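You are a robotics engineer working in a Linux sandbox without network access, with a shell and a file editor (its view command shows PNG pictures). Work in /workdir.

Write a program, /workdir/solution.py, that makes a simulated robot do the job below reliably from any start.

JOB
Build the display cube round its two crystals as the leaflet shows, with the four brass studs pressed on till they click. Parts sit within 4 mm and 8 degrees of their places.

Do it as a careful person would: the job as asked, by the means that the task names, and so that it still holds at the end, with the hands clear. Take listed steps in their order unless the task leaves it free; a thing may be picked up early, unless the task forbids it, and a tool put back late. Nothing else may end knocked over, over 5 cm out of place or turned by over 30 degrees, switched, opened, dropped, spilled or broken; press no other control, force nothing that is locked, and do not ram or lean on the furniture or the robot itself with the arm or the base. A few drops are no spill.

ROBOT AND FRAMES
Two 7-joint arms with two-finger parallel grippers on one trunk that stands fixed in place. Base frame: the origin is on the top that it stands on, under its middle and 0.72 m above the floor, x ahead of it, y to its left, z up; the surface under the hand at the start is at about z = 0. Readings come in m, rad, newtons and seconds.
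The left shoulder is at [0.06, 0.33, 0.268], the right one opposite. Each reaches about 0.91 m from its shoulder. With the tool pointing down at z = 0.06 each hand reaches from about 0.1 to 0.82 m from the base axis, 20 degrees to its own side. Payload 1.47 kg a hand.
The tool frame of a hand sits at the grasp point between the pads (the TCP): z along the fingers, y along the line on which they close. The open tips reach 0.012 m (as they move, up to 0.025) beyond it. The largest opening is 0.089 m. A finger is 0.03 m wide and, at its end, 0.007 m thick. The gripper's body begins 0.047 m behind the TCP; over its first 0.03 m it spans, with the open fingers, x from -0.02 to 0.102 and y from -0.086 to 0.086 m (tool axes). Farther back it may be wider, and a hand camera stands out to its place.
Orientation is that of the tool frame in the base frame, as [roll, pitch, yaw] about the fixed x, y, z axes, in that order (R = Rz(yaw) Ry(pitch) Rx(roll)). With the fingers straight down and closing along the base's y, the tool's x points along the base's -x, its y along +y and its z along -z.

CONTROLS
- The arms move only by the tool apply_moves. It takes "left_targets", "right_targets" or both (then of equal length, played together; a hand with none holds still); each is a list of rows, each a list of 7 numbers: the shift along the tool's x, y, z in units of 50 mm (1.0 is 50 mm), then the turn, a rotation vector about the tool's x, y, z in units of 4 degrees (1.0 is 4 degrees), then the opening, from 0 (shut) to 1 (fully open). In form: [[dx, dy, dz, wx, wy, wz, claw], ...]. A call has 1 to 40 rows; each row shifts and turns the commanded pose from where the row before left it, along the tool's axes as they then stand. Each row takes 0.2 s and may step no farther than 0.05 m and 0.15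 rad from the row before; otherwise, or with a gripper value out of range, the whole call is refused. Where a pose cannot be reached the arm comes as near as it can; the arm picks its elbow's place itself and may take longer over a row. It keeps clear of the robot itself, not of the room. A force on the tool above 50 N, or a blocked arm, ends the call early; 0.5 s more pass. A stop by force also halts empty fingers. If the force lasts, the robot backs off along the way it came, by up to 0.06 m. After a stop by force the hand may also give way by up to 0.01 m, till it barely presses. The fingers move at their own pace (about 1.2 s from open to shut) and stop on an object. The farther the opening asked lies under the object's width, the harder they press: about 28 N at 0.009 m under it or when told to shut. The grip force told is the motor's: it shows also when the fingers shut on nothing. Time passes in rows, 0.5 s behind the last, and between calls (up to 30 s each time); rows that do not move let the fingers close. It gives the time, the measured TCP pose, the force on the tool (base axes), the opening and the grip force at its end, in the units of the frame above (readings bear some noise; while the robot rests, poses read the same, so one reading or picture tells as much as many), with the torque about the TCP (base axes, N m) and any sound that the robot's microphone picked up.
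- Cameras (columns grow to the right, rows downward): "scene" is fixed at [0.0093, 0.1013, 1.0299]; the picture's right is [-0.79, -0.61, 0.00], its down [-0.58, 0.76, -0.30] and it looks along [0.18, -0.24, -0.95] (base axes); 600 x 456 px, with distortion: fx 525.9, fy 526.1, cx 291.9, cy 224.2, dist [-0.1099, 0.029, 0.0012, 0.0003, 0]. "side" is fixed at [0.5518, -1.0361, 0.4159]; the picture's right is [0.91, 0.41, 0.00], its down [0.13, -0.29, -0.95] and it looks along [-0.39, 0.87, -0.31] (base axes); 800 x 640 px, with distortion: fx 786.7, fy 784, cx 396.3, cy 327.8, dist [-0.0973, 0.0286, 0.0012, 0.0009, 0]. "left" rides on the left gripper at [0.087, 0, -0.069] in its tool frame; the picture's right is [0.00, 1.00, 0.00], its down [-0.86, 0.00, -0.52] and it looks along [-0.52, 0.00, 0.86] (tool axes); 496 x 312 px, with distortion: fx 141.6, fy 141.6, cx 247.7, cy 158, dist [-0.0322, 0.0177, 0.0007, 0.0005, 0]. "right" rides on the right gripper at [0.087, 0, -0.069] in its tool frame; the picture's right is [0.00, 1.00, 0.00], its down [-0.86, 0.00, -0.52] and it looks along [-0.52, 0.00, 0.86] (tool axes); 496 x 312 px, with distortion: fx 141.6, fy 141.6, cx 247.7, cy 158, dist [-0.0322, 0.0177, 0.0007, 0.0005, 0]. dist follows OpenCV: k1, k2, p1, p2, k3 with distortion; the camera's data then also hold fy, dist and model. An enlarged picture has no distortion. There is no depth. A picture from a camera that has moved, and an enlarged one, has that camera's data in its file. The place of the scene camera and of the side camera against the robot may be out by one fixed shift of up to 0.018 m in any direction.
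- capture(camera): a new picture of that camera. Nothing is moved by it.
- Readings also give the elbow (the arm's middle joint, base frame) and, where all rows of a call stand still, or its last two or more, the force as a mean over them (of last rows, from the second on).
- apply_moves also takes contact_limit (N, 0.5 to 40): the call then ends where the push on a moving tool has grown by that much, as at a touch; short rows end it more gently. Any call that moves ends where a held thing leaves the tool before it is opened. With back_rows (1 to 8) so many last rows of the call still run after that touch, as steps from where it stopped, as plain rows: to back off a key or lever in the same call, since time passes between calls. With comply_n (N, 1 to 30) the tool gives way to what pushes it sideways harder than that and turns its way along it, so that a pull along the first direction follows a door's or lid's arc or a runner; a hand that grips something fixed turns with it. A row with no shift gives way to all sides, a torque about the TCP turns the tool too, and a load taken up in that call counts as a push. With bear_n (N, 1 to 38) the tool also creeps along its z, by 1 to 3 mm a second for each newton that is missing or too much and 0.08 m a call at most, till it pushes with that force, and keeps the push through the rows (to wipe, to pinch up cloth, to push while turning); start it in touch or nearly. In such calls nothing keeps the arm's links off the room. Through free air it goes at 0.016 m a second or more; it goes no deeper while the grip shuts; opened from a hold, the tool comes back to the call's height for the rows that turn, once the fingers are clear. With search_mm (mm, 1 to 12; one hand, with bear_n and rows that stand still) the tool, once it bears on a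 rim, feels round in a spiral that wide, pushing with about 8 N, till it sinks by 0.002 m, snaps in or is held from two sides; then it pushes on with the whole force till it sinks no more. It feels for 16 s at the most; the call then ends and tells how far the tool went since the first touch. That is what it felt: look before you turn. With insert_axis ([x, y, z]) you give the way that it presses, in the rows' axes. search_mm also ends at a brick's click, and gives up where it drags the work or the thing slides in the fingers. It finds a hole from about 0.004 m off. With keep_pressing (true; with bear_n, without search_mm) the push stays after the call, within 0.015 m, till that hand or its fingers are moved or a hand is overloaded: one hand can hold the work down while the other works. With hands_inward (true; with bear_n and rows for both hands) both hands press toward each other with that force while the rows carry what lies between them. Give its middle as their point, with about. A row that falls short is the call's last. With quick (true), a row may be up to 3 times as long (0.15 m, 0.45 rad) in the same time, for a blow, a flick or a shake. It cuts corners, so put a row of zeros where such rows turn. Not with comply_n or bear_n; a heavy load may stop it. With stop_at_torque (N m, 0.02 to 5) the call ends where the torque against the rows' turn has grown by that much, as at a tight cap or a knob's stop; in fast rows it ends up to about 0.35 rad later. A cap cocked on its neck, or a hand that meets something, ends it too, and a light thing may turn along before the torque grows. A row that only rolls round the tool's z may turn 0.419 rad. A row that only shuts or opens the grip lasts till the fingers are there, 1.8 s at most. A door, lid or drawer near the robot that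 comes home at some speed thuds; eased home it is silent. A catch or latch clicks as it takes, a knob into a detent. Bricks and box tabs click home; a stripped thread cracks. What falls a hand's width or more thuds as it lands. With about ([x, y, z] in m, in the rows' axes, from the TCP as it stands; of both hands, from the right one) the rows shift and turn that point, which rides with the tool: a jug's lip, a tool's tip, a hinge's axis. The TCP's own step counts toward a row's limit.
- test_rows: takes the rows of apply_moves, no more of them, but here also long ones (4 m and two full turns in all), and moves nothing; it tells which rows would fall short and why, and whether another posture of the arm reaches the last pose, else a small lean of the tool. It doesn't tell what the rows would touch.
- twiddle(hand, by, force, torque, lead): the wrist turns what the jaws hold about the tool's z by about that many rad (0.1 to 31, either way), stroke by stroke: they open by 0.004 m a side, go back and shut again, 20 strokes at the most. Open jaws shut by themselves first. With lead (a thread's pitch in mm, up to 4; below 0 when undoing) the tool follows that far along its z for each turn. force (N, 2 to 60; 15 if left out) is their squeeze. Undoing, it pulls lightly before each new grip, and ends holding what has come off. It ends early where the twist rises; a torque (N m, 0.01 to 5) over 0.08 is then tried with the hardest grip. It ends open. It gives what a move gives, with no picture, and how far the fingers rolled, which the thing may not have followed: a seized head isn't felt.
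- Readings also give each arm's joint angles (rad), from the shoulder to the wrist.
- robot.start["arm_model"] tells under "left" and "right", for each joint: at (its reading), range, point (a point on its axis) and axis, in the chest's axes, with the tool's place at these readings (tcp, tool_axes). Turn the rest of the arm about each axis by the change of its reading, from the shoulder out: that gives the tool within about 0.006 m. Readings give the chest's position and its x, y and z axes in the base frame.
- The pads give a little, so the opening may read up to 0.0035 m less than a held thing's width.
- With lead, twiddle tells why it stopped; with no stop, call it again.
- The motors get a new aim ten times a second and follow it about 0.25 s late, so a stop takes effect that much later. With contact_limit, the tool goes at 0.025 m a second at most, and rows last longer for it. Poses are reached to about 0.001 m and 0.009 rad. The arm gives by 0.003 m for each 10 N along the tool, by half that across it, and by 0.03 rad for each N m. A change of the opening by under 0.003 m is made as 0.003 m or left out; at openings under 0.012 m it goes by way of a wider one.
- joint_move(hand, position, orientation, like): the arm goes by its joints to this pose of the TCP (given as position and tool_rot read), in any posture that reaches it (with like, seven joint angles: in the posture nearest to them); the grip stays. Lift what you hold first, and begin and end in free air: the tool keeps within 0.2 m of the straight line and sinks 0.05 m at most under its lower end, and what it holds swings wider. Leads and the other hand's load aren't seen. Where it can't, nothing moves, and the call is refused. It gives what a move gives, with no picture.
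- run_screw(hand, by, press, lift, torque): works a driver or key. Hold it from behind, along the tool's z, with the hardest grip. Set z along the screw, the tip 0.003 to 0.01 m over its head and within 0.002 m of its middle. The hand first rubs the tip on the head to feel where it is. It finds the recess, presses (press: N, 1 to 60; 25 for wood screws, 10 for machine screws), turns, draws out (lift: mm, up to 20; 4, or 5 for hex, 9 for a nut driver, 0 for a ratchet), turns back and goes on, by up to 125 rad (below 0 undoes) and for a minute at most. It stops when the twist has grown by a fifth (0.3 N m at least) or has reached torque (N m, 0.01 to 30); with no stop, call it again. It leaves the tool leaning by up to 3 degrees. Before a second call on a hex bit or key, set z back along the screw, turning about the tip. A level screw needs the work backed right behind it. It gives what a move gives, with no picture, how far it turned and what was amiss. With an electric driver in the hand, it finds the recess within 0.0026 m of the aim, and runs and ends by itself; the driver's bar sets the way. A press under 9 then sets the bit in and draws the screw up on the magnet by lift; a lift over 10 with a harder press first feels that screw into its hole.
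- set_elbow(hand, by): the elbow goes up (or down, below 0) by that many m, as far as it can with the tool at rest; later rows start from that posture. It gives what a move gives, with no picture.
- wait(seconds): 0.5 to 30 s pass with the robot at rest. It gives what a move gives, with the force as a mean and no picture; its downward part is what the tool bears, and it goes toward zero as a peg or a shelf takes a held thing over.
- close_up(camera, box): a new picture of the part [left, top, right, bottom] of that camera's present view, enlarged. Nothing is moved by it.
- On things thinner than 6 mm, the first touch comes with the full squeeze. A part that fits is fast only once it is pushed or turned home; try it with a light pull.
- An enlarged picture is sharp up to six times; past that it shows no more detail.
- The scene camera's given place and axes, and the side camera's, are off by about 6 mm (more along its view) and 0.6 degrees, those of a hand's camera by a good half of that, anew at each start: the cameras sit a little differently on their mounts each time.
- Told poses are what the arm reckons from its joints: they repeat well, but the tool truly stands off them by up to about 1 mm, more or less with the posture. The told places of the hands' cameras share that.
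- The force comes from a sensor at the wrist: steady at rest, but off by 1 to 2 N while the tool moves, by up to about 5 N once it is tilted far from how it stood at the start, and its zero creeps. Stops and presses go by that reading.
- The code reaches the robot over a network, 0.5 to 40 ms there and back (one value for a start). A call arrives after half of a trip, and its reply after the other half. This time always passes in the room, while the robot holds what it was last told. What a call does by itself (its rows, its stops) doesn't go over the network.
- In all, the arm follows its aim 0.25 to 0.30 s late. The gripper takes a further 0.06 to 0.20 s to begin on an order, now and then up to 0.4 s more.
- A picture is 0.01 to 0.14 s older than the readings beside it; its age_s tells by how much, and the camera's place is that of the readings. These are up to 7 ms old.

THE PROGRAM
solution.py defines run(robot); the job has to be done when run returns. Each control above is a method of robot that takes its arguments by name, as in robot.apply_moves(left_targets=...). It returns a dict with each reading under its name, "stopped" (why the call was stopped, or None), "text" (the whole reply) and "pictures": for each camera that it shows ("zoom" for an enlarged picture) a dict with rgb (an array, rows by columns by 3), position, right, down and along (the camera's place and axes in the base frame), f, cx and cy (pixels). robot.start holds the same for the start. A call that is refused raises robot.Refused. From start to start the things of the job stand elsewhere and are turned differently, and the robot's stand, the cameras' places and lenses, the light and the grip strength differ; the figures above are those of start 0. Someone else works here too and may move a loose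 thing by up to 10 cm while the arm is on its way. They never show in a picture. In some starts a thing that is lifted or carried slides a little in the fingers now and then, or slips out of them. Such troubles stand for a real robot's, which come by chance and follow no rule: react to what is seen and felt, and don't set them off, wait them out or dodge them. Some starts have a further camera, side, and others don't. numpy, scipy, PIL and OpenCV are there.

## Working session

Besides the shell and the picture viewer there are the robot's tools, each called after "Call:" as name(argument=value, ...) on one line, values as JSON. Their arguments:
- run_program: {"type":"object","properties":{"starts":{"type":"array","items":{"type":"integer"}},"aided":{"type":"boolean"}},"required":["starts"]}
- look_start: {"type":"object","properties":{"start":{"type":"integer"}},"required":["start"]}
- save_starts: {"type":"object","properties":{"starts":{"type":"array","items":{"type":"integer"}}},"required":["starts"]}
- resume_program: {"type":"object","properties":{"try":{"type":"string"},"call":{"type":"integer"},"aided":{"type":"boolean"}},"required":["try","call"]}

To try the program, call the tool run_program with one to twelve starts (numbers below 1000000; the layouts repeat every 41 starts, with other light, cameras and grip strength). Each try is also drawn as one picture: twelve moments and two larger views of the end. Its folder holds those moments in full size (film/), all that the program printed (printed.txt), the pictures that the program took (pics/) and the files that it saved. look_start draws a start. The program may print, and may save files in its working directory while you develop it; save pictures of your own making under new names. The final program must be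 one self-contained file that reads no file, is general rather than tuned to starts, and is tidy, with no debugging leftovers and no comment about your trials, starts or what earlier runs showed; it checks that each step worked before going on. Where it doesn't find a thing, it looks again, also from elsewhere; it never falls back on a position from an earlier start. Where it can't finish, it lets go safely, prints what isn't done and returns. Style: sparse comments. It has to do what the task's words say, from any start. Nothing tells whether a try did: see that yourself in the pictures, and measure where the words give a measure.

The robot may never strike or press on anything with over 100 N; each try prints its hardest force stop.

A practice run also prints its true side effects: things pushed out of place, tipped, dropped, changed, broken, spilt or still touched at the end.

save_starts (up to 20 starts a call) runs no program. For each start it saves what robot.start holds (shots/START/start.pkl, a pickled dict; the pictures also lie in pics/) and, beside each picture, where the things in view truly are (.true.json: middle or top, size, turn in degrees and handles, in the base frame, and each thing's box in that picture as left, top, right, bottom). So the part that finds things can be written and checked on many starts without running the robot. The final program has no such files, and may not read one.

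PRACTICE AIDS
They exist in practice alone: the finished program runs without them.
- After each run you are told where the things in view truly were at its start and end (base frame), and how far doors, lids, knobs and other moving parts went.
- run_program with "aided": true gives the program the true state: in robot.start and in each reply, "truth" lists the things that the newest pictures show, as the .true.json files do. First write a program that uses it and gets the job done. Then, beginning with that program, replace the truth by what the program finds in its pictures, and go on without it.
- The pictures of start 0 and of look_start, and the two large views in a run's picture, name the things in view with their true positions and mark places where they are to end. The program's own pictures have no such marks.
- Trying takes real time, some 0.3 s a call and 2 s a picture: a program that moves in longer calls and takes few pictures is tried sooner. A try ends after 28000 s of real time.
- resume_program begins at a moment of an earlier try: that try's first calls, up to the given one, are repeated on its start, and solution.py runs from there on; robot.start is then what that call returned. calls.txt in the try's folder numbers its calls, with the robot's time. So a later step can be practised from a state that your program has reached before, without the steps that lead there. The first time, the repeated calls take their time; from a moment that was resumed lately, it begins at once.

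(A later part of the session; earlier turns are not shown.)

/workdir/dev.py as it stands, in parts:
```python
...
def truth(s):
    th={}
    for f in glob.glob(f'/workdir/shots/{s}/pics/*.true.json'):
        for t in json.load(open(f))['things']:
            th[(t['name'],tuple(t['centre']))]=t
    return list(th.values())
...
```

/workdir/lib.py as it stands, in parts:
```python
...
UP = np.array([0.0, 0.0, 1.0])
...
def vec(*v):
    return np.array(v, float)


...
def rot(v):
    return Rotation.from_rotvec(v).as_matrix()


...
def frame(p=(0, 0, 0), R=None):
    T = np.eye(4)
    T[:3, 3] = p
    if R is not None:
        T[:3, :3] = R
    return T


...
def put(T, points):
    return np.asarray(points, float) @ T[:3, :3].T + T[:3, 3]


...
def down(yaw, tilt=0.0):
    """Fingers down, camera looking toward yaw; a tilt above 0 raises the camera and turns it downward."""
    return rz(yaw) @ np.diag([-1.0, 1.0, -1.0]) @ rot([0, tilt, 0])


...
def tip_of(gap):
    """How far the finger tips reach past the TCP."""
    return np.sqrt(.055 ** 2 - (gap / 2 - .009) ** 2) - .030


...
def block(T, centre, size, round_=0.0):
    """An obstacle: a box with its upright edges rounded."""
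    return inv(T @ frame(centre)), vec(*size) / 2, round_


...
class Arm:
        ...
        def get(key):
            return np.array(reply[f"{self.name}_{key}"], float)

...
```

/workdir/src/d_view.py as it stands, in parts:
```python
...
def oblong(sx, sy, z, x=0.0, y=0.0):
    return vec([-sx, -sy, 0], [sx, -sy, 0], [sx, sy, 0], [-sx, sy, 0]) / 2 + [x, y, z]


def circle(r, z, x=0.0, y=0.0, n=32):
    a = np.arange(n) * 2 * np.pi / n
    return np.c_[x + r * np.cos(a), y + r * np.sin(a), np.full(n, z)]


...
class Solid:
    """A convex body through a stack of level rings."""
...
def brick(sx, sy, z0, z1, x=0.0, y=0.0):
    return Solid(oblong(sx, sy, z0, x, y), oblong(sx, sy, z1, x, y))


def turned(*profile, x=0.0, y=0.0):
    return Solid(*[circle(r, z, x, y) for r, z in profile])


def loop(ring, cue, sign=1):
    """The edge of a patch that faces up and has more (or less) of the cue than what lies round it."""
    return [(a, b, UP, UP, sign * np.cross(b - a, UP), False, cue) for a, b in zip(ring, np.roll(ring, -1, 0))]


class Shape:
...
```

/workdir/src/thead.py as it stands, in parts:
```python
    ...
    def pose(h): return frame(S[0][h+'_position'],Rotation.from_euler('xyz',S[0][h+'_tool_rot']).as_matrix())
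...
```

```bash
cd /workdir && ls runs runs/* | head -80; cat src/thead.py src/t3.py; cat mos.py; python3 mos.py 2 800 start0/pics/000_scene.png start0/pics/000_side.png start0/pics/000_left.png start0/pics/000_right.png
```

```text
runs:
003_start10
004_start10
005_start0
006_start0
007_start0
008_start0
009_start0

runs/003_start10:
pics

runs/004_start10:
calls.txt
film
film.png
pics
printed.txt
solution.py

runs/005_start0:
calls.txt
film
film.png
pics
printed.txt
solution.py

runs/006_start0:
calls.txt
film
film.png
pics
printed.txt
solution.py

runs/007_start0:
calls.txt
film
film.png
pics
printed.txt
solution.py

runs/008_start0:
calls.txt
film
film.png
pics
printed.txt
solution.py

runs/009_start0:
calls.txt
film
film.png
pics
printed.txt
solution.py

def run(robot):
    np.set_printoptions(precision=4,suppress=True,linewidth=150)
    K={h:Kinematics(h,robot.start) for h in HANDS}; S=[robot.start]
    def pose(h): return frame(S[0][h+'_position'],Rotation.from_euler('xyz',S[0][h+'_tool_rot']).as_matrix())
    def Q(h): return vec(*S[0][h+'_joint angles'])
    def rep(h,T,q):
        P=pose(h); F=K[h].fk(Q(h))
        print(' t',S[0]['time'],'err',(P[:3,3]-T[:3,3])*1e3,rotvec(P[:3,:3]@T[:3,:3].T),'dq',Q(h)-q,'fk',(F[:3,3]-P[:3,3])*1e3,S[0]['stopped'],S[0][h+'_finger_gap'])
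    def jm(h,T,seed):
        q,ok=K[h].ik(T,seed); print('jm',q[0],ok)
        try: S[0]=robot.joint_move(hand=h,position=list(T[:3,3]),orientation=list(Rotation.from_matrix(T[:3,:3]).as_euler('xyz')),like=list(q[0]))
        except robot.Refused as e: print('refused',e)
        rep(h,T,q[0])
    def go(h,T,claw=1):
        P=pose(h); w=rotvec(P[:3,:3].T@T[:3,:3]); d=T[:3,3]-P[:3,3]
        n=int(max(norm(d)/.04,norm(w)/.13))+1; rows=[];Rc=P[:3,:3]; q=Q(h)
        for i in range(n):
            rows.append([*(Rc.T@d/n/.05),*(w/n/np.radians(4)),claw]); Rc=Rc@rot(w/n); q=K[h].ik(frame(P[:3,3]+d*(i+1)/n,Rc),q)[0][0]
        S[0]=robot.apply_moves(**{h+'_targets':rows}); print('go'); rep(h,T,q)

    def zoomh(h,P,half):
        T=pose(h); pos=put(T,[.087,0,-.069]); A=T[:3,:3]@vec([0,1,0],[-.856,0,-.517],[-.517,0,.856]).T
        x,y,z=(np.array(P)-pos)@A; u=141.6*x/z+247.7; v=141.6*y/z+158; w=half*141.6/z
        return robot.close_up(camera=h,box=[u-w,v-w*312/496,u+w,v+w*312/496])['pictures']['zoom']

def cube(c,h): return vec(*c)+np.array([[x,y,z] for x in(-1,1) for y in(-1,1) for z in(-1,1)])*h
def run(robot):
    L,R=Arm(robot,'left'),Arm(robot,'right'); L.other,R.other=R,L
    L.stand=R.stand=stand_blocks([L.kin.shoulder,R.kin.shoulder]); rng=np.random.default_rng(0)
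    things=[block(frame(),(.76,0,.14),(.4,2,.28)),block(frame(),(0,1,.5),(3,1,2)),block(frame(),(.25,.15,.0),(.26,.2,.25)),block(frame(),(.3,-.1,.0),(.3,.5,.15))]
    def go(a,T,th=things):
        sp=Space(a,th,margin=.006)
        P=sp.postures([T],a.q)
        if not P: print('no posture',T[:3,3]); return False
        path=sp.route(a.q,P[0][1],rng)
        if path is None: print('no route'); return False
        ok=a.swing(path); print(a.name,ok,len(path),a.q,a.q-P[0][1],a.reply['time']); return ok
    def eye(p,yaw,tilt=.54):
        Rm=down(yaw,tilt); return frame(vec(*p)-Rm@vec(.087,0,-.069),Rm)
    go(L,frame((.4,.3,.35),down(0)))
    C=vec(.277,-.088,.04)
    for yaw in (.07,1.64,3.2,-1.5):
        if go(R,eye(C+[0,0,.2],yaw)):
            R.zoom(cube(C,[.1,.07,0]))
            if yaw==1.64:
                for dx in(-.06,0,.06):
                    for dy in(-.035,.035): R.zoom(cube(C+[dx,dy,0],.01))
    C=vec(.384,-.351,.005)
    if go(R,eye(C+[0,0,.2],0)):
        R.zoom(cube(C,[.055,.1,0]))
        for dx in(-.03,.03):
            for dy in(-.07,.07): R.zoom(cube(C+[dx,dy,0],.01))

    sp=robot.start['pictures']['side']
    for C,yaw,h in (([.249,-.514,0],np.radians(155-180),.026),([.279,-.436,0],0,.026)):
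        R.grip(.04)
        go(R,frame(vec(*C)+[0,0,.13],down(yaw+np.pi/2*(C[0]<.26))))
        R.glide(moved(R.aim,[0,0,h+.002-.13])); R.zoom(cube(C,.02)); R.grip(0); print('gap',R.gap,R.reply['right_gripper_force']); R.zoom(cube(C,.02))
        R.glide(moved(R.aim,[0,0,.13])); R.zoom(cube(put(R.T,[0,0,.018]),.015))
        p=vec(.42,-.76,.2); d=sp['position']-p; d/=norm(d); yaw2=np.arctan2(d[1],d[0])
        T=frame(p,down(yaw2,-1.45))
        sp2=Space(R,things,margin=.006); P=sp2.postures([T],R.q); print(len(P))
        R.swing(sp2.route(R.q,P[0][1],rng))
        R.glide(R.aim@frame(R=rot([0,-.45,0])))
        robot.close_up(camera='side',box=View(sp).box_round(cube(put(R.T,[0,0,.02]),.015)))
        R.glide(R.aim@frame(R=rot([0,.45,0])))
        go(R,frame(vec(*C)+[0,0,.13],down(yaw+np.pi/2*(C[0]<.26))))
        R.glide(moved(R.aim,[0,0,h-.004-.13]),contact_limit=4); print(R.reply['text'][-300:],R.T[:3,3],R.force); R.grip(.04); R.glide(moved(R.aim,[0,0,.13]))
import cv2,glob,numpy as np,sys
def mos(files,cols,out='/tmp/m.png',w=None):
    ims=[cv2.imread(f) if isinstance(f,str) else f for f in files]
    if w: ims=[cv2.resize(i,(w,int(i.shape[0]*w/i.shape[1])),interpolation=cv2.INTER_AREA) for i in ims]
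    H=max(i.shape[0] for i in ims);W=max(i.shape[1] for i in ims)
    rows=(len(ims)+cols-1)//cols
    M=np.zeros((rows*H,cols*W,3),np.uint8)
    for k,i in enumerate(ims):
        M[k//cols*H:k//cols*H+i.shape[0],k%cols*W:k%cols*W+i.shape[1]]=i
    cv2.imwrite(out,M)
if __name__=='__main__':
    mos(sys.argv[3:],int(sys.argv[1]),w=int(sys.argv[2]) or None)
```

View /tmp/m.png

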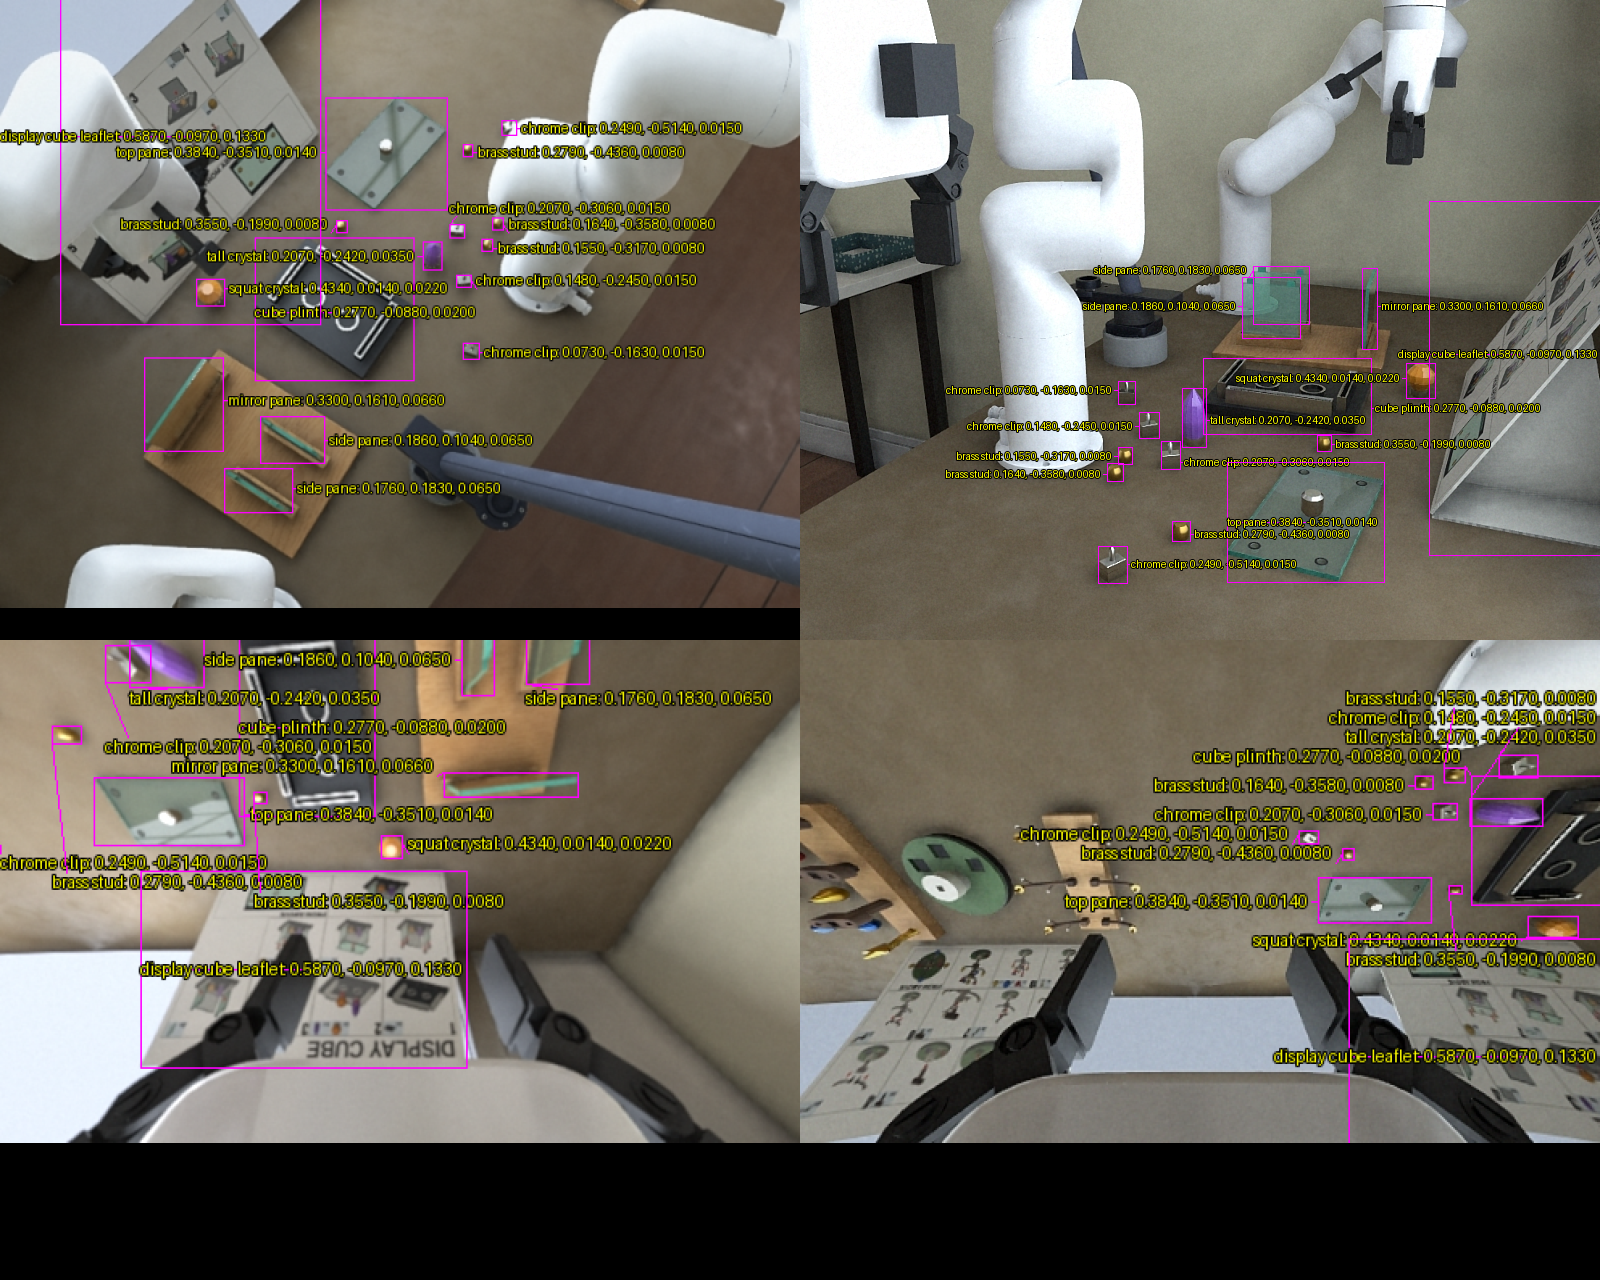

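```bash
cd /workdir && ls runs/009_start0/pics/*.png runs/008_start0/pics/*.png | wc -l; python3 mos.py 4 496 runs/009_start0/pics/*zoom.png; python3 - <<'E'
from dev import *
for t in truth(0): print(t)
E
```

```text
35
{'name': 'cube plinth', 'centre': [0.277, -0.088, 0.02], 'size': [0.2, 0.136, 0.04], 'yaw': -176.0, 'tilt': 0, 'foot_top_z': [0.0, 0.04], 'box': [148, -6, 232, 109]}
{'name': 'tall crystal', 'centre': [0.207, -0.242, 0.035], 'size': [0.029, 0.029, 0.07], 'yaw': -75.0, 'tilt': 0, 'foot_top_z': [0.0, 0.07], 'box': [80, -4, 126, 29]}
{'name': 'squat crystal', 'centre': [0.434, 0.014, 0.022], 'size': [0.038, 0.038, 0.043], 'yaw': 76.0, 'tilt': 0, 'foot_top_z': [0.0, 0.043], 'box': [236, 121, 249, 135]}
{'name': 'mirror pane', 'centre': [0.33, 0.161, 0.066], 'size': [0.13, 0.005, 0.112], 'yaw': -83.0, 'tilt': 0, 'foot_top_z': [0.01, 0.122], 'box': [275, 82, 358, 97]}
{'name': 'side pane', 'centre': [0.176, 0.183, 0.065], 'size': [0.005, 0.09, 0.109], 'yaw': -83.0, 'tilt': 0, 'foot_top_z': [0.01, 0.119], 'box': [326, -7, 365, 27]}
{'name': 'side pane', 'centre': [0.186, 0.104, 0.065], 'size': [0.005, 0.09, 0.109], 'yaw': -83.0, 'tilt': 0, 'foot_top_z': [0.01, 0.119], 'box': [286, -4, 306, 34]}
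{'name': 'chrome clip', 'centre': [0.073, -0.163, 0.015], 'size': [0.013, 0.02, 0.03], 'yaw': 109.0, 'tilt': 0, 'foot_top_z': [0.0, 0.03]}
{'name': 'chrome clip', 'centre': [0.148, -0.245, 0.015], 'size': [0.013, 0.02, 0.03], 'yaw': -45.0, 'tilt': 0, 'foot_top_z': [0.0, 0.03]}
{'name': 'chrome clip', 'centre': [0.249, -0.514, 0.015], 'size': [0.013, 0.02, 0.03], 'yaw': 155.0, 'tilt': 0, 'foot_top_z': [0.0, 0.03], 'box': [-56, 18, -8, 42]}
{'name': 'chrome clip', 'centre': [0.207, -0.306, 0.015], 'size': [0.013, 0.02, 0.03], 'yaw': -58.0, 'tilt': 0, 'foot_top_z': [0.0, 0.03], 'box': [65, 3, 93, 26]}
{'name': 'top pane', 'centre': [0.384, -0.351, 0.014], 'size': [0.188, 0.104, 0.027], 'yaw': 89.0, 'tilt': 0, 'foot_top_z': [0.0, 0.027], 'box': [58, 85, 151, 127]}
{'name': 'brass stud', 'centre': [0.279, -0.436, 0.008], 'size': [0.016, 0.016, 0.016], 'yaw': 59.0, 'tilt': 0, 'foot_top_z': [0.0, 0.016], 'box': [32, 53, 50, 64]}
{'name': 'brass stud', 'centre': [0.355, -0.199, 0.008], 'size': [0.016, 0.016, 0.016], 'yaw': -135.0, 'tilt': 0, 'foot_top_z': [0.0, 0.016], 'box': [157, 94, 165, 101]}
{'name': 'brass stud', 'centre': [0.155, -0.317, 0.008], 'size': [0.016, 0.016, 0.016], 'yaw': -16.0, 'tilt': 0, 'foot_top_z': [0.0, 0.016]}
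{'name': 'brass stud', 'centre': [0.164, -0.358, 0.008], 'size': [0.016, 0.016, 0.016], 'yaw': -150.0, 'tilt': 0, 'foot_top_z': [0.0, 0.016]}
{'name': 'display cube leaflet', 'centre': [0.587, -0.097, 0.133], 'size': [0.42, 0.193, 0.265], 'yaw': -89.0, 'tilt': 0, 'foot_top_z': [0.0, 0.265], 'box': [87, 143, 289, 265]}
```

View /tmp/m.png

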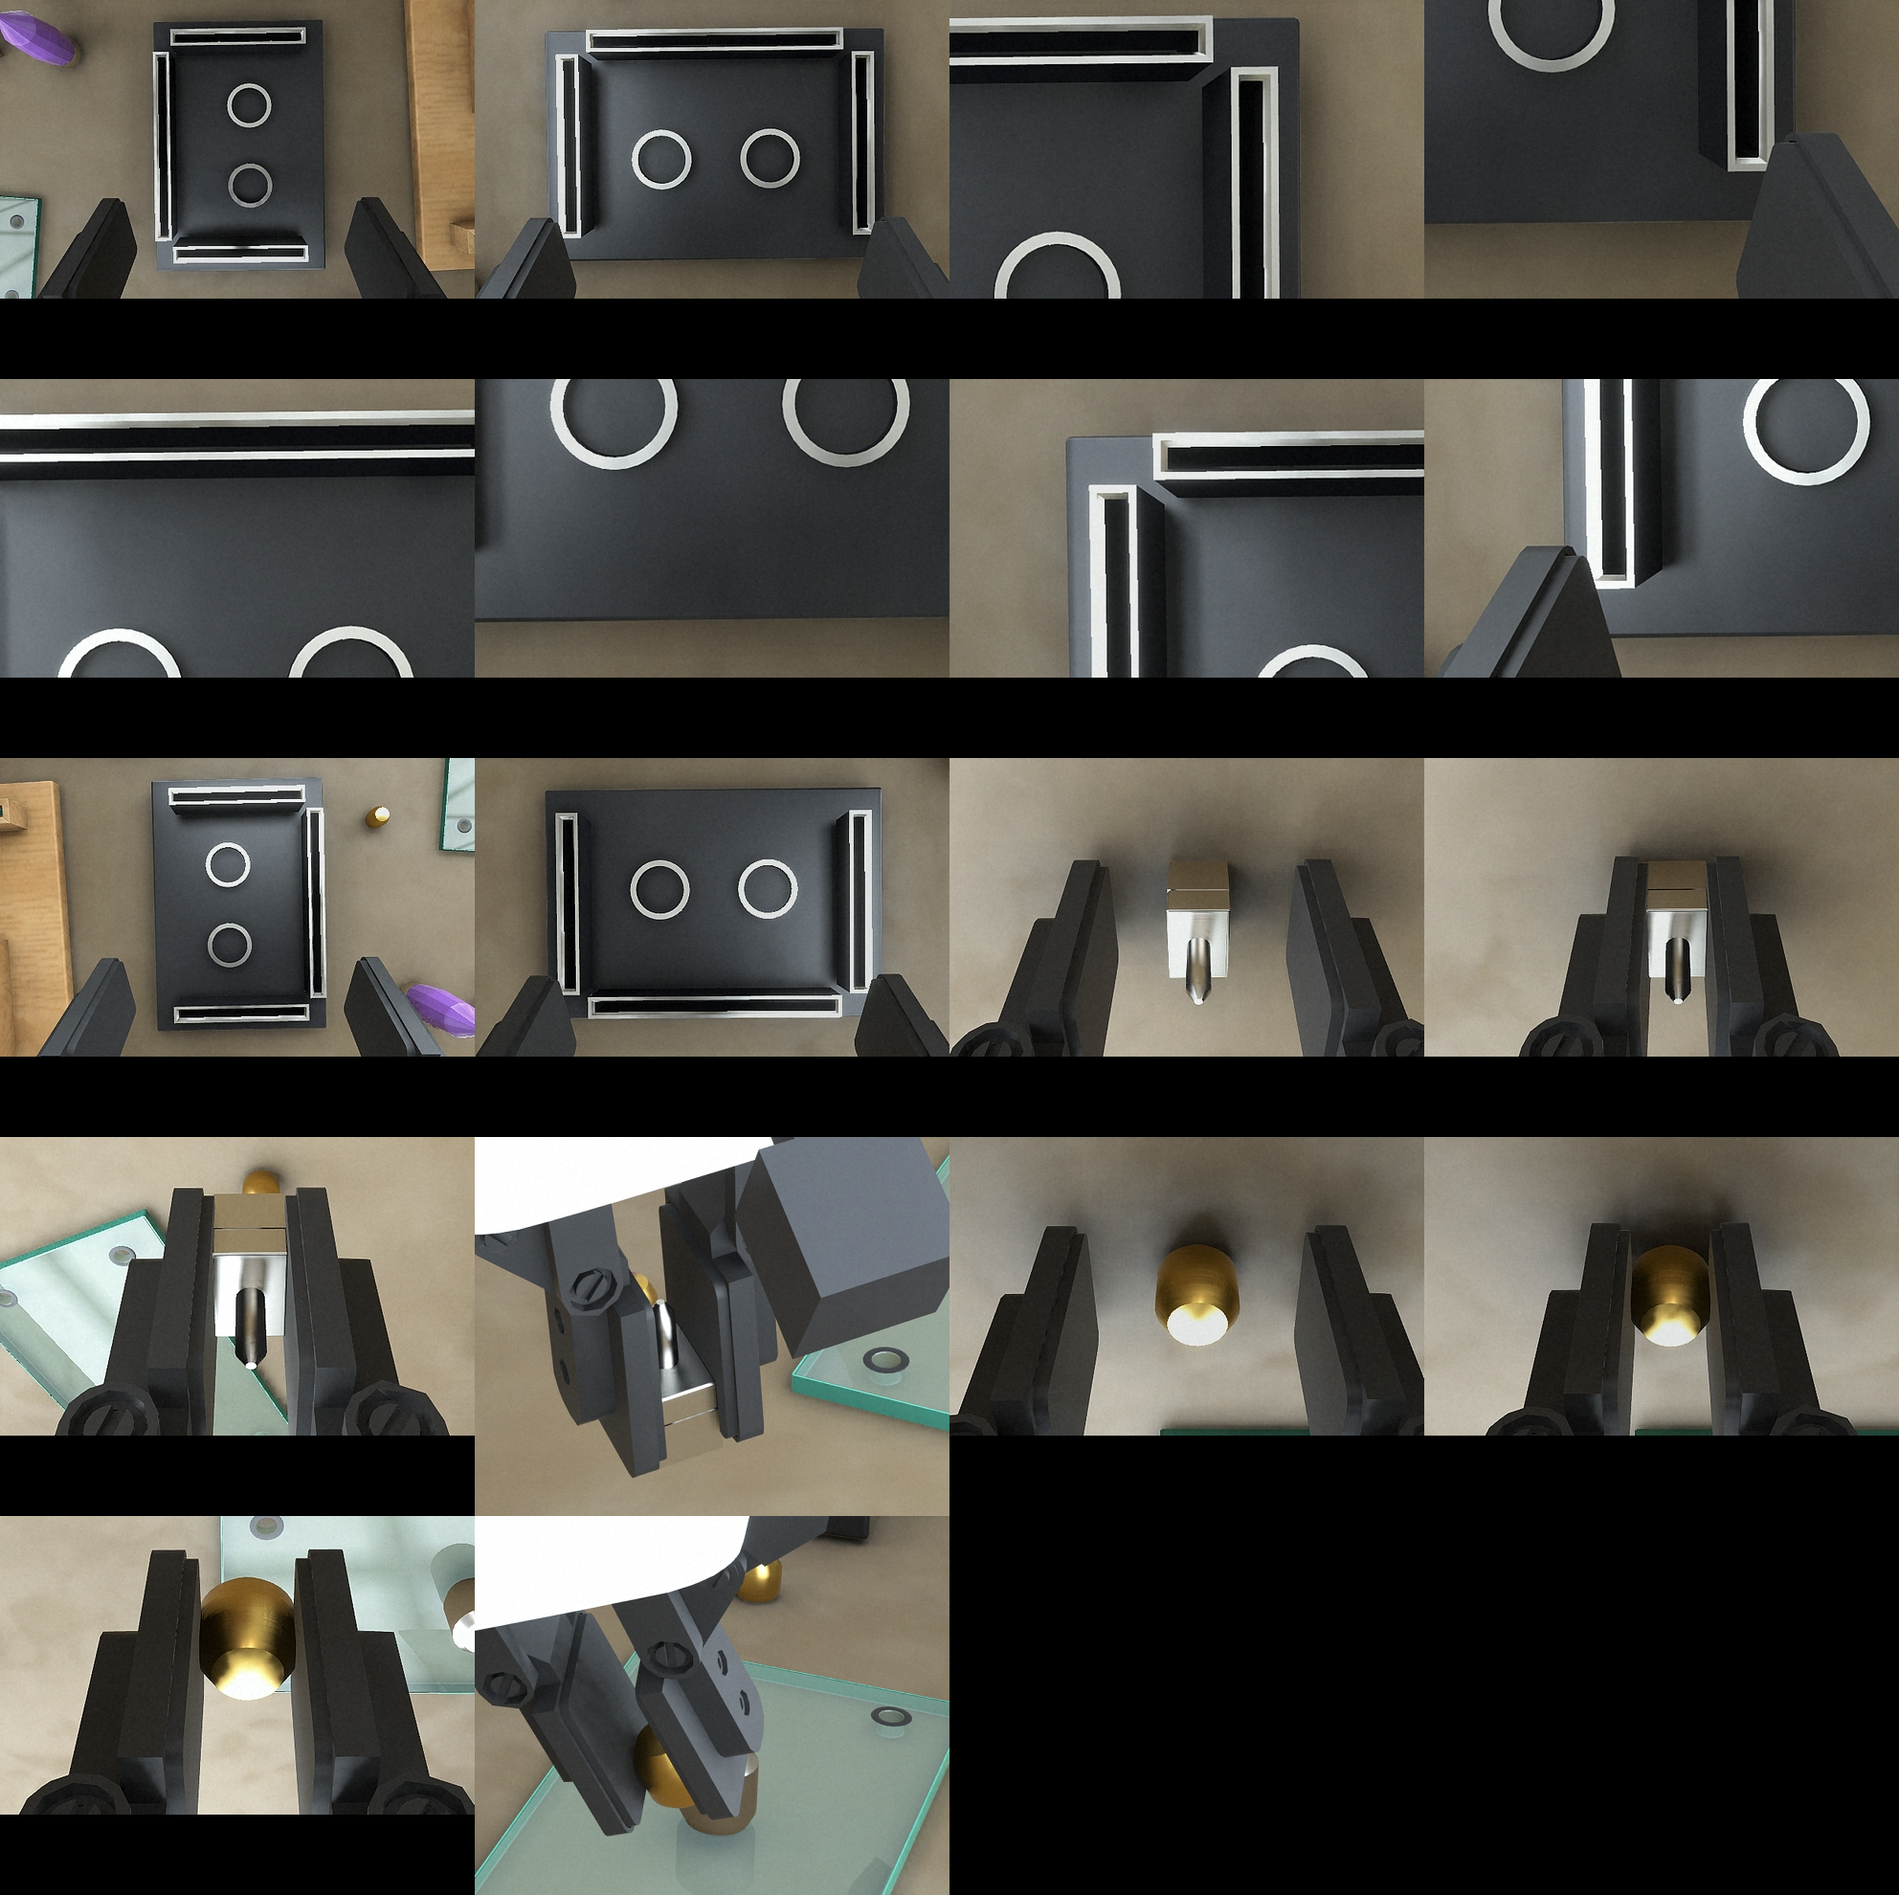

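```bash
cd /workdir && cat > src/e_parts.py <<'E'


# ---------------------------------------------------------------- the kit

FLOOR, RIM = .018, .04  # heights of the plinth's top and of its channels
RING_X, RING_Y = .0305, -.008
SIDE_X, BACK_Y, TAB_Y = .078, .0555, .032
GLASS, PANE_HEIGHT, MIRROR_HEIGHT = .005, .1, .112
CLIP_BODY, CLIP_TOP = .016, .03
RACK_FLOOR = .01
LEAFLET = frame((0, -.0965, 0), rot([.94, 0, 0]))  # its face: x across, y up the page


def plinth_shape(d=(RING_X,RING_Y,SIDE_X,BACK_Y,.0117,.097,.1356,.0168,.0135,.027,.04)):
    RING_X,RING_Y,SIDE_X,BACK_Y,w,l1,l2,ro,ri,zr,RIM=d
    channels = [brick(w, l1, FLOOR, RIM, x=s * SIDE_X) for s in (-1, 1)] + [brick(l2, w, FLOOR, RIM, y=BACK_Y)]
    edges = [e for c in channels for e in loop(c.rings[1], "bright")]
    for s in (-1, 1):
        edges += loop(circle(ro, zr, s * RING_X, RING_Y), "bright")
        edges += loop(circle(ri, zr, s * RING_X, RING_Y), "bright", -1)
    return Shape(channels + [brick(.2, .136, 0, FLOOR)], edges, .0031)


def tall_shape(d=(.01285,.009,.0144,.0306,.0122,.0514,.001,.0697)):
    body = turned(*np.reshape(d,(-1,2)))
    return Shape([body, turned((.0125, 0), (.0125, .009))], body.edges("purple", lowest=1), .002)


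def squat_shape(d=(.012,.0093,.0188,.0212,.0187,.0315,.009,.0426)):
    body = turned(*np.reshape(d,(-1,2)))
    return Shape([body, turned((.0125, 0), (.0125, .009))], body.edges("warm", lowest=1), .002)


def stud_shape(d=(.00615,.0021,.008,.011,.0055,.0157)):
    body = turned((d[0], 0), (d[2], d[1]), (d[2], d[3]), (d[4], d[5]))
    return Shape([body], body.edges("warm") + loop(body.rings[-1], "any"), .0012)


def clip_shape(d=(.0132,.02,.016,.0025,.026,.0008,.03)):
    body, pin = brick(d[0], d[1], 0, d[2]), turned((d[3], d[2]), (d[3], d[4]), (d[5], d[6]))
    return Shape([body, pin], body.edges("any", lowest=1) + loop(body.rings[1], "any") + pin.edges("any",lowest=3)
                 + loop(circle(d[5], d[6], n=8), "any"), .001)


def side_shape(d=(.005,.09,.1,.032,.012,.1076,.1088)):
    GLASS,W,H,TAB_Y,tw,t1,t2=d
    tabs = [Solid(oblong(GLASS, tw, H, y=y), oblong(GLASS, tw, t1, y=y), oblong(.003, tw-.002, t2, y=y)) for y in (-TAB_Y, TAB_Y)]
    pane = brick(GLASS, W, .024, H)
    edges = [e for t in tabs for e in t.edges("teal", lowest=1)] + loop(pane.rings[1], "teal") + pane.edges("teal", lowest=2)
    return Shape(tabs, edges, .002, [pane])


def mirror_shape(d=(.005,.13,.112)):
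    pane = brick(d[0], d[1], .024, d[2])
    return Shape([pane], loop(pane.rings[1], "teal") + pane.edges("teal", lowest=2), .0025)


def top_shape(d=(.188,.104,.078,.032,.0061,.01,.025,.008,.027)):
    pane, knob = brick(d[0], d[1], 0, GLASS), turned((.008, GLASS), (d[5], .01), (d[5], d[6]), (d[7], d[8]))
    edges = pane.edges("teal") + loop(knob.rings[-1], "any")
    edges += [e for x in (-d[2], d[2]) for y in (-d[3], d[3]) for e in loop(circle(d[4], GLASS, x, y), "bright", -1)]
    return Shape([knob], edges, .004, [pane])


def rack_shape():
    board = brick(.19, .26, 0, RACK_FLOOR)
    return Shape([board], board.edges("warm"), .006)


def leaflet_shape():
    wedge = Solid(oblong(.42, .193, 0), oblong(.42, .004, .265, y=.0945))
    return Shape([wedge], wedge.edges("any", creases=True), .01)


class Kind:
    """body: boxes (size x, size y, from z, to z, rounding); grips: (hand's yaw or None for any, width);
    tips, hold: heights of the finger tips and of the middle of the grip; depth: how far it sinks into its place."""

    def __init__(self, name, shape, body, count=1, grips=(), tips=0.0, hold=0.0, depth=0.0):
        self.name, self.shape, self.body, self.count = name, shape, body, count
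        self.grips, self.tips, self.hold, self.depth = grips, tips, hold, depth
        self.height = max(b[3] for b in body)
        self.radius = max(np.hypot(b[0] / 2 - b[4], b[1] / 2 - b[4]) + b[4] for b in body)
        self.round = body[0][4] > 0

    def balls(self):
        grids = [np.meshgrid(*[np.linspace(a, b, int((b - a) / .02) + 2)
                               for a, b in ((-x / 2 + r / 2, x / 2 - r / 2), (-y / 2 + r / 2, y / 2 - r / 2),
                                            (z0 + .004, z1))], [.0085]) for x, y, z0, z1, r in self.body]
        return np.vstack([np.stack(g, -1).reshape(-1, 4) for g in grids])


ACROSS, ALONG = np.pi / 2, 0.0
PLINTH = Kind("plinth", plinth_shape(), [(.2, .136, 0, .027, 0)])
RACK = Kind("rack", rack_shape(), [(.19, .26, 0, .028, 0)])
SHEET = Kind("leaflet", leaflet_shape(), [(.42, .193, 0, .265, 0)])
TALL = Kind("tall crystal", tall_shape(), [(.029, .029, 0, .07, .0145)], 1, [(None, .0285)], .018, .031, .009)
SQUAT = Kind("squat crystal", squat_shape(), [(.038, .038, 0, .043, .019)], 1, [(None, .0375)], .015, .026, .009)
MIRROR = Kind("mirror", mirror_shape(), [(GLASS, .13, 0, MIRROR_HEIGHT, 0)], 1, [(ACROSS, GLASS)], .078, .098, .022)
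SIDE = Kind("side pane", side_shape(), [(GLASS, .09, 0, .109, 0)], 2, [(ACROSS, GLASS)], .07, .088, .022)
CLIP = Kind("clip", clip_shape(), [(.0132, .02, 0, CLIP_BODY, 0), (.005, .005, 0, CLIP_TOP, .0025)], 4,
            [(ACROSS, .0132), (ALONG, .02)], .003, .01, .009)
TOP = Kind("top pane", top_shape(), [(.188, .104, 0, GLASS, 0), (.02, .02, 0, .027, .01)], 1,
           [(ACROSS, .02)], .008, .017, .014)
STUD = Kind("stud", stud_shape(), [(.016, .016, 0, .016, .008)], 4, [(None, .016)], .003, .009, .009)


class Part:
    def __init__(self, kind, pose):
        self.kind, self.pose = kind, pose
        self.placed = False

    @property
    def at(self):
        return self.pose[:3, 3]

    def corners(self):
        return put(self.pose, self.kind.shape.corners)

    def blocks(self):
        T = self.pose
        if self.kind is SHEET:
            return [block(T @ LEAFLET, (0, .16, -.073), (.43, .35, .16))]
        blocks = [block(T, (0, 0, (z0 + z1) / 2), (x, y, z1 - z0), r) for x, y, z0, z1, r in self.kind.body]
        if self.kind is PLINTH:
            blocks += [block(T, (x, 0, RIM / 2), (.012, .097, RIM)) for x in (-SIDE_X, SIDE_X)]
            blocks += [block(T, (0, BACK_Y, RIM / 2), (.136, .012, RIM))]
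        return blocks


def grasp(kind, width, yaw, tilt):
    """The tool's pose in the part's frame; a tilted hand takes it nearer to the fingers' lower corner."""
    R = down(yaw, tilt)
    aside = .009 * min(abs(tilt) / .5, 1) if kind.hold - kind.tips < .015 else 0.0
    back = (kind.hold - kind.tips - (.015 - aside) * np.sin(abs(tilt))) / np.cos(tilt)
    return frame(kind.hold * UP - R @ vec(-np.sign(tilt) * aside, 0, tip_of(width) - back), R)
E
python3 - <<'E'
import sys; sys.path.insert(0,'/workdir')
from dev import *
for s in range(40):
    th=truth(s); d={}
    for t in th: d.setdefault(t['name'],[]).append(t)
    L=d.get('display cube leaflet',[None])[0]
    print(s,{k.split()[-1][:4] if 'pane' not in k else k[:4]:len(v) for k,v in d.items() if len(v)!={'side pane':2,'chrome clip':4,'brass stud':4}.get(k,1)}, len(d), L and (L['centre'],L['yaw']), d['cube plinth'][0]['centre'][:2])
E
```

```text
0 {} 9 ([0.587, -0.097, 0.133], -89.0) [0.277, -0.088]
1 {} 9 None [0.211, 0.047]
2 {} 9 ([0.596, -0.1, 0.133], -90.0) [0.314, -0.094]
3 {} 9 None [0.341, 0.237]
4 {} 9 ([0.582, 0.303, 0.133], -90.0) [0.266, 0.317]
5 {} 9 ([0.584, 0.176, 0.133], -91.0) [0.312, 0.212]
6 {} 9 None [0.312, -0.1]
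7 {} 9 ([0.596, 0.1, 0.133], -90.0) [0.312, 0.1]
8 {} 9 ([0.596, -0.1, 0.133], -90.0) [0.284, -0.089]
9 {} 9 ([0.587, -0.013, 0.133], -89.0) [0.238, 0.017]
10 {} 9 None [0.273, 0.014]
11 {} 9 ([0.596, 0.2, 0.133], -90.0) [0.316, 0.22]
12 {} 9 ([0.529, -0.011, 0.133], -88.0) [0.285, 0.01]
13 {} 9 ([0.563, -0.068, 0.133], -135.0) [0.35, 0.112]
14 {} 9 ([0.59, 0.015, 0.133], -90.0) [0.286, 0.078]
15 {} 9 None [0.308, 0.39]
16 {} 9 None [0.302, 0.052]
17 {} 9 ([0.588, 0.045, 0.133], -91.0) [0.312, 0.0]
18 {} 9 None [0.342, 0.415]
19 {} 9 ([0.596, 0.0, 0.133], -90.0) [0.192, -0.04]
20 {} 9 None [0.334, -0.09]
21 {} 9 ([0.596, -0.1, 0.133], -90.0) [0.223, -0.131]
22 {} 9 ([0.596, 0.0, 0.133], -90.0) [0.243, 0.021]
23 {} 9 ([0.587, 0.115, 0.133], -91.0) [0.287, 0.127]
24 {} 9 None [0.22, 0.204]
25 {} 9 ([0.541, 0.033, 0.133], -90.0) [0.235, 0.073]
26 {} 9 ([0.596, 0.3, 0.133], -90.0) [0.294, 0.3]
27 {} 9 ([0.541, -0.151, 0.133], -90.0) [0.265, -0.174]
28 {} 9 ([0.596, 0.1, 0.133], -90.0) [0.184, 0.062]
29 {} 9 ([0.596, 0.0, 0.133], -90.0) [0.33, -0.026]
30 {} 9 None [0.254, 0.045]
31 {} 9 ([0.561, 0.079, 0.133], -91.0) [0.214, 0.117]
32 {} 9 ([0.596, 0.3, 0.133], -90.0) [0.322, 0.32]
33 {} 9 ([0.596, 0.1, 0.133], -90.0) [0.235, 0.092]
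34 {} 9 None [0.312, 0.0]
35 {} 9 ([0.546, -0.05, 0.133], -90.0) [0.262, -0.05]
36 {} 9 ([0.596, 0.2, 0.133], -90.0) [0.295, 0.225]
37 {} 9 ([0.586, -0.016, 0.133], -92.0) [0.349, -0.079]
38 {} 9 ([0.596, 0.1, 0.133], -90.0) [0.322, 0.114]
39 {} 9 ([0.596, 0.1, 0.133], -90.0) [0.232, 0.121]
```

```bash
cd /workdir && python3 - <<'E'
from dev import *
for s in range(40):
    th=truth(s)
    for t in th:
        if 'leaf' in t['name'] and t['name']!='display cube leaflet': print(s,t['name'],t['centre'],t['size'],t['yaw'])
    if s in(1,3): print({t['name'] for t in th})
E
python3 mos.py 2 800 shots/13/pics/*.png
```

```text
{'cube plinth', 'squat crystal', 'mirror pane', 'tall crystal', 'top pane', 'brass stud', 'side pane', 'chrome clip', 'pane holder'}
{'cube plinth', 'squat crystal', 'mirror pane', 'tall crystal', 'top pane', 'brass stud', 'side pane', 'chrome clip', 'pane holder'}
```

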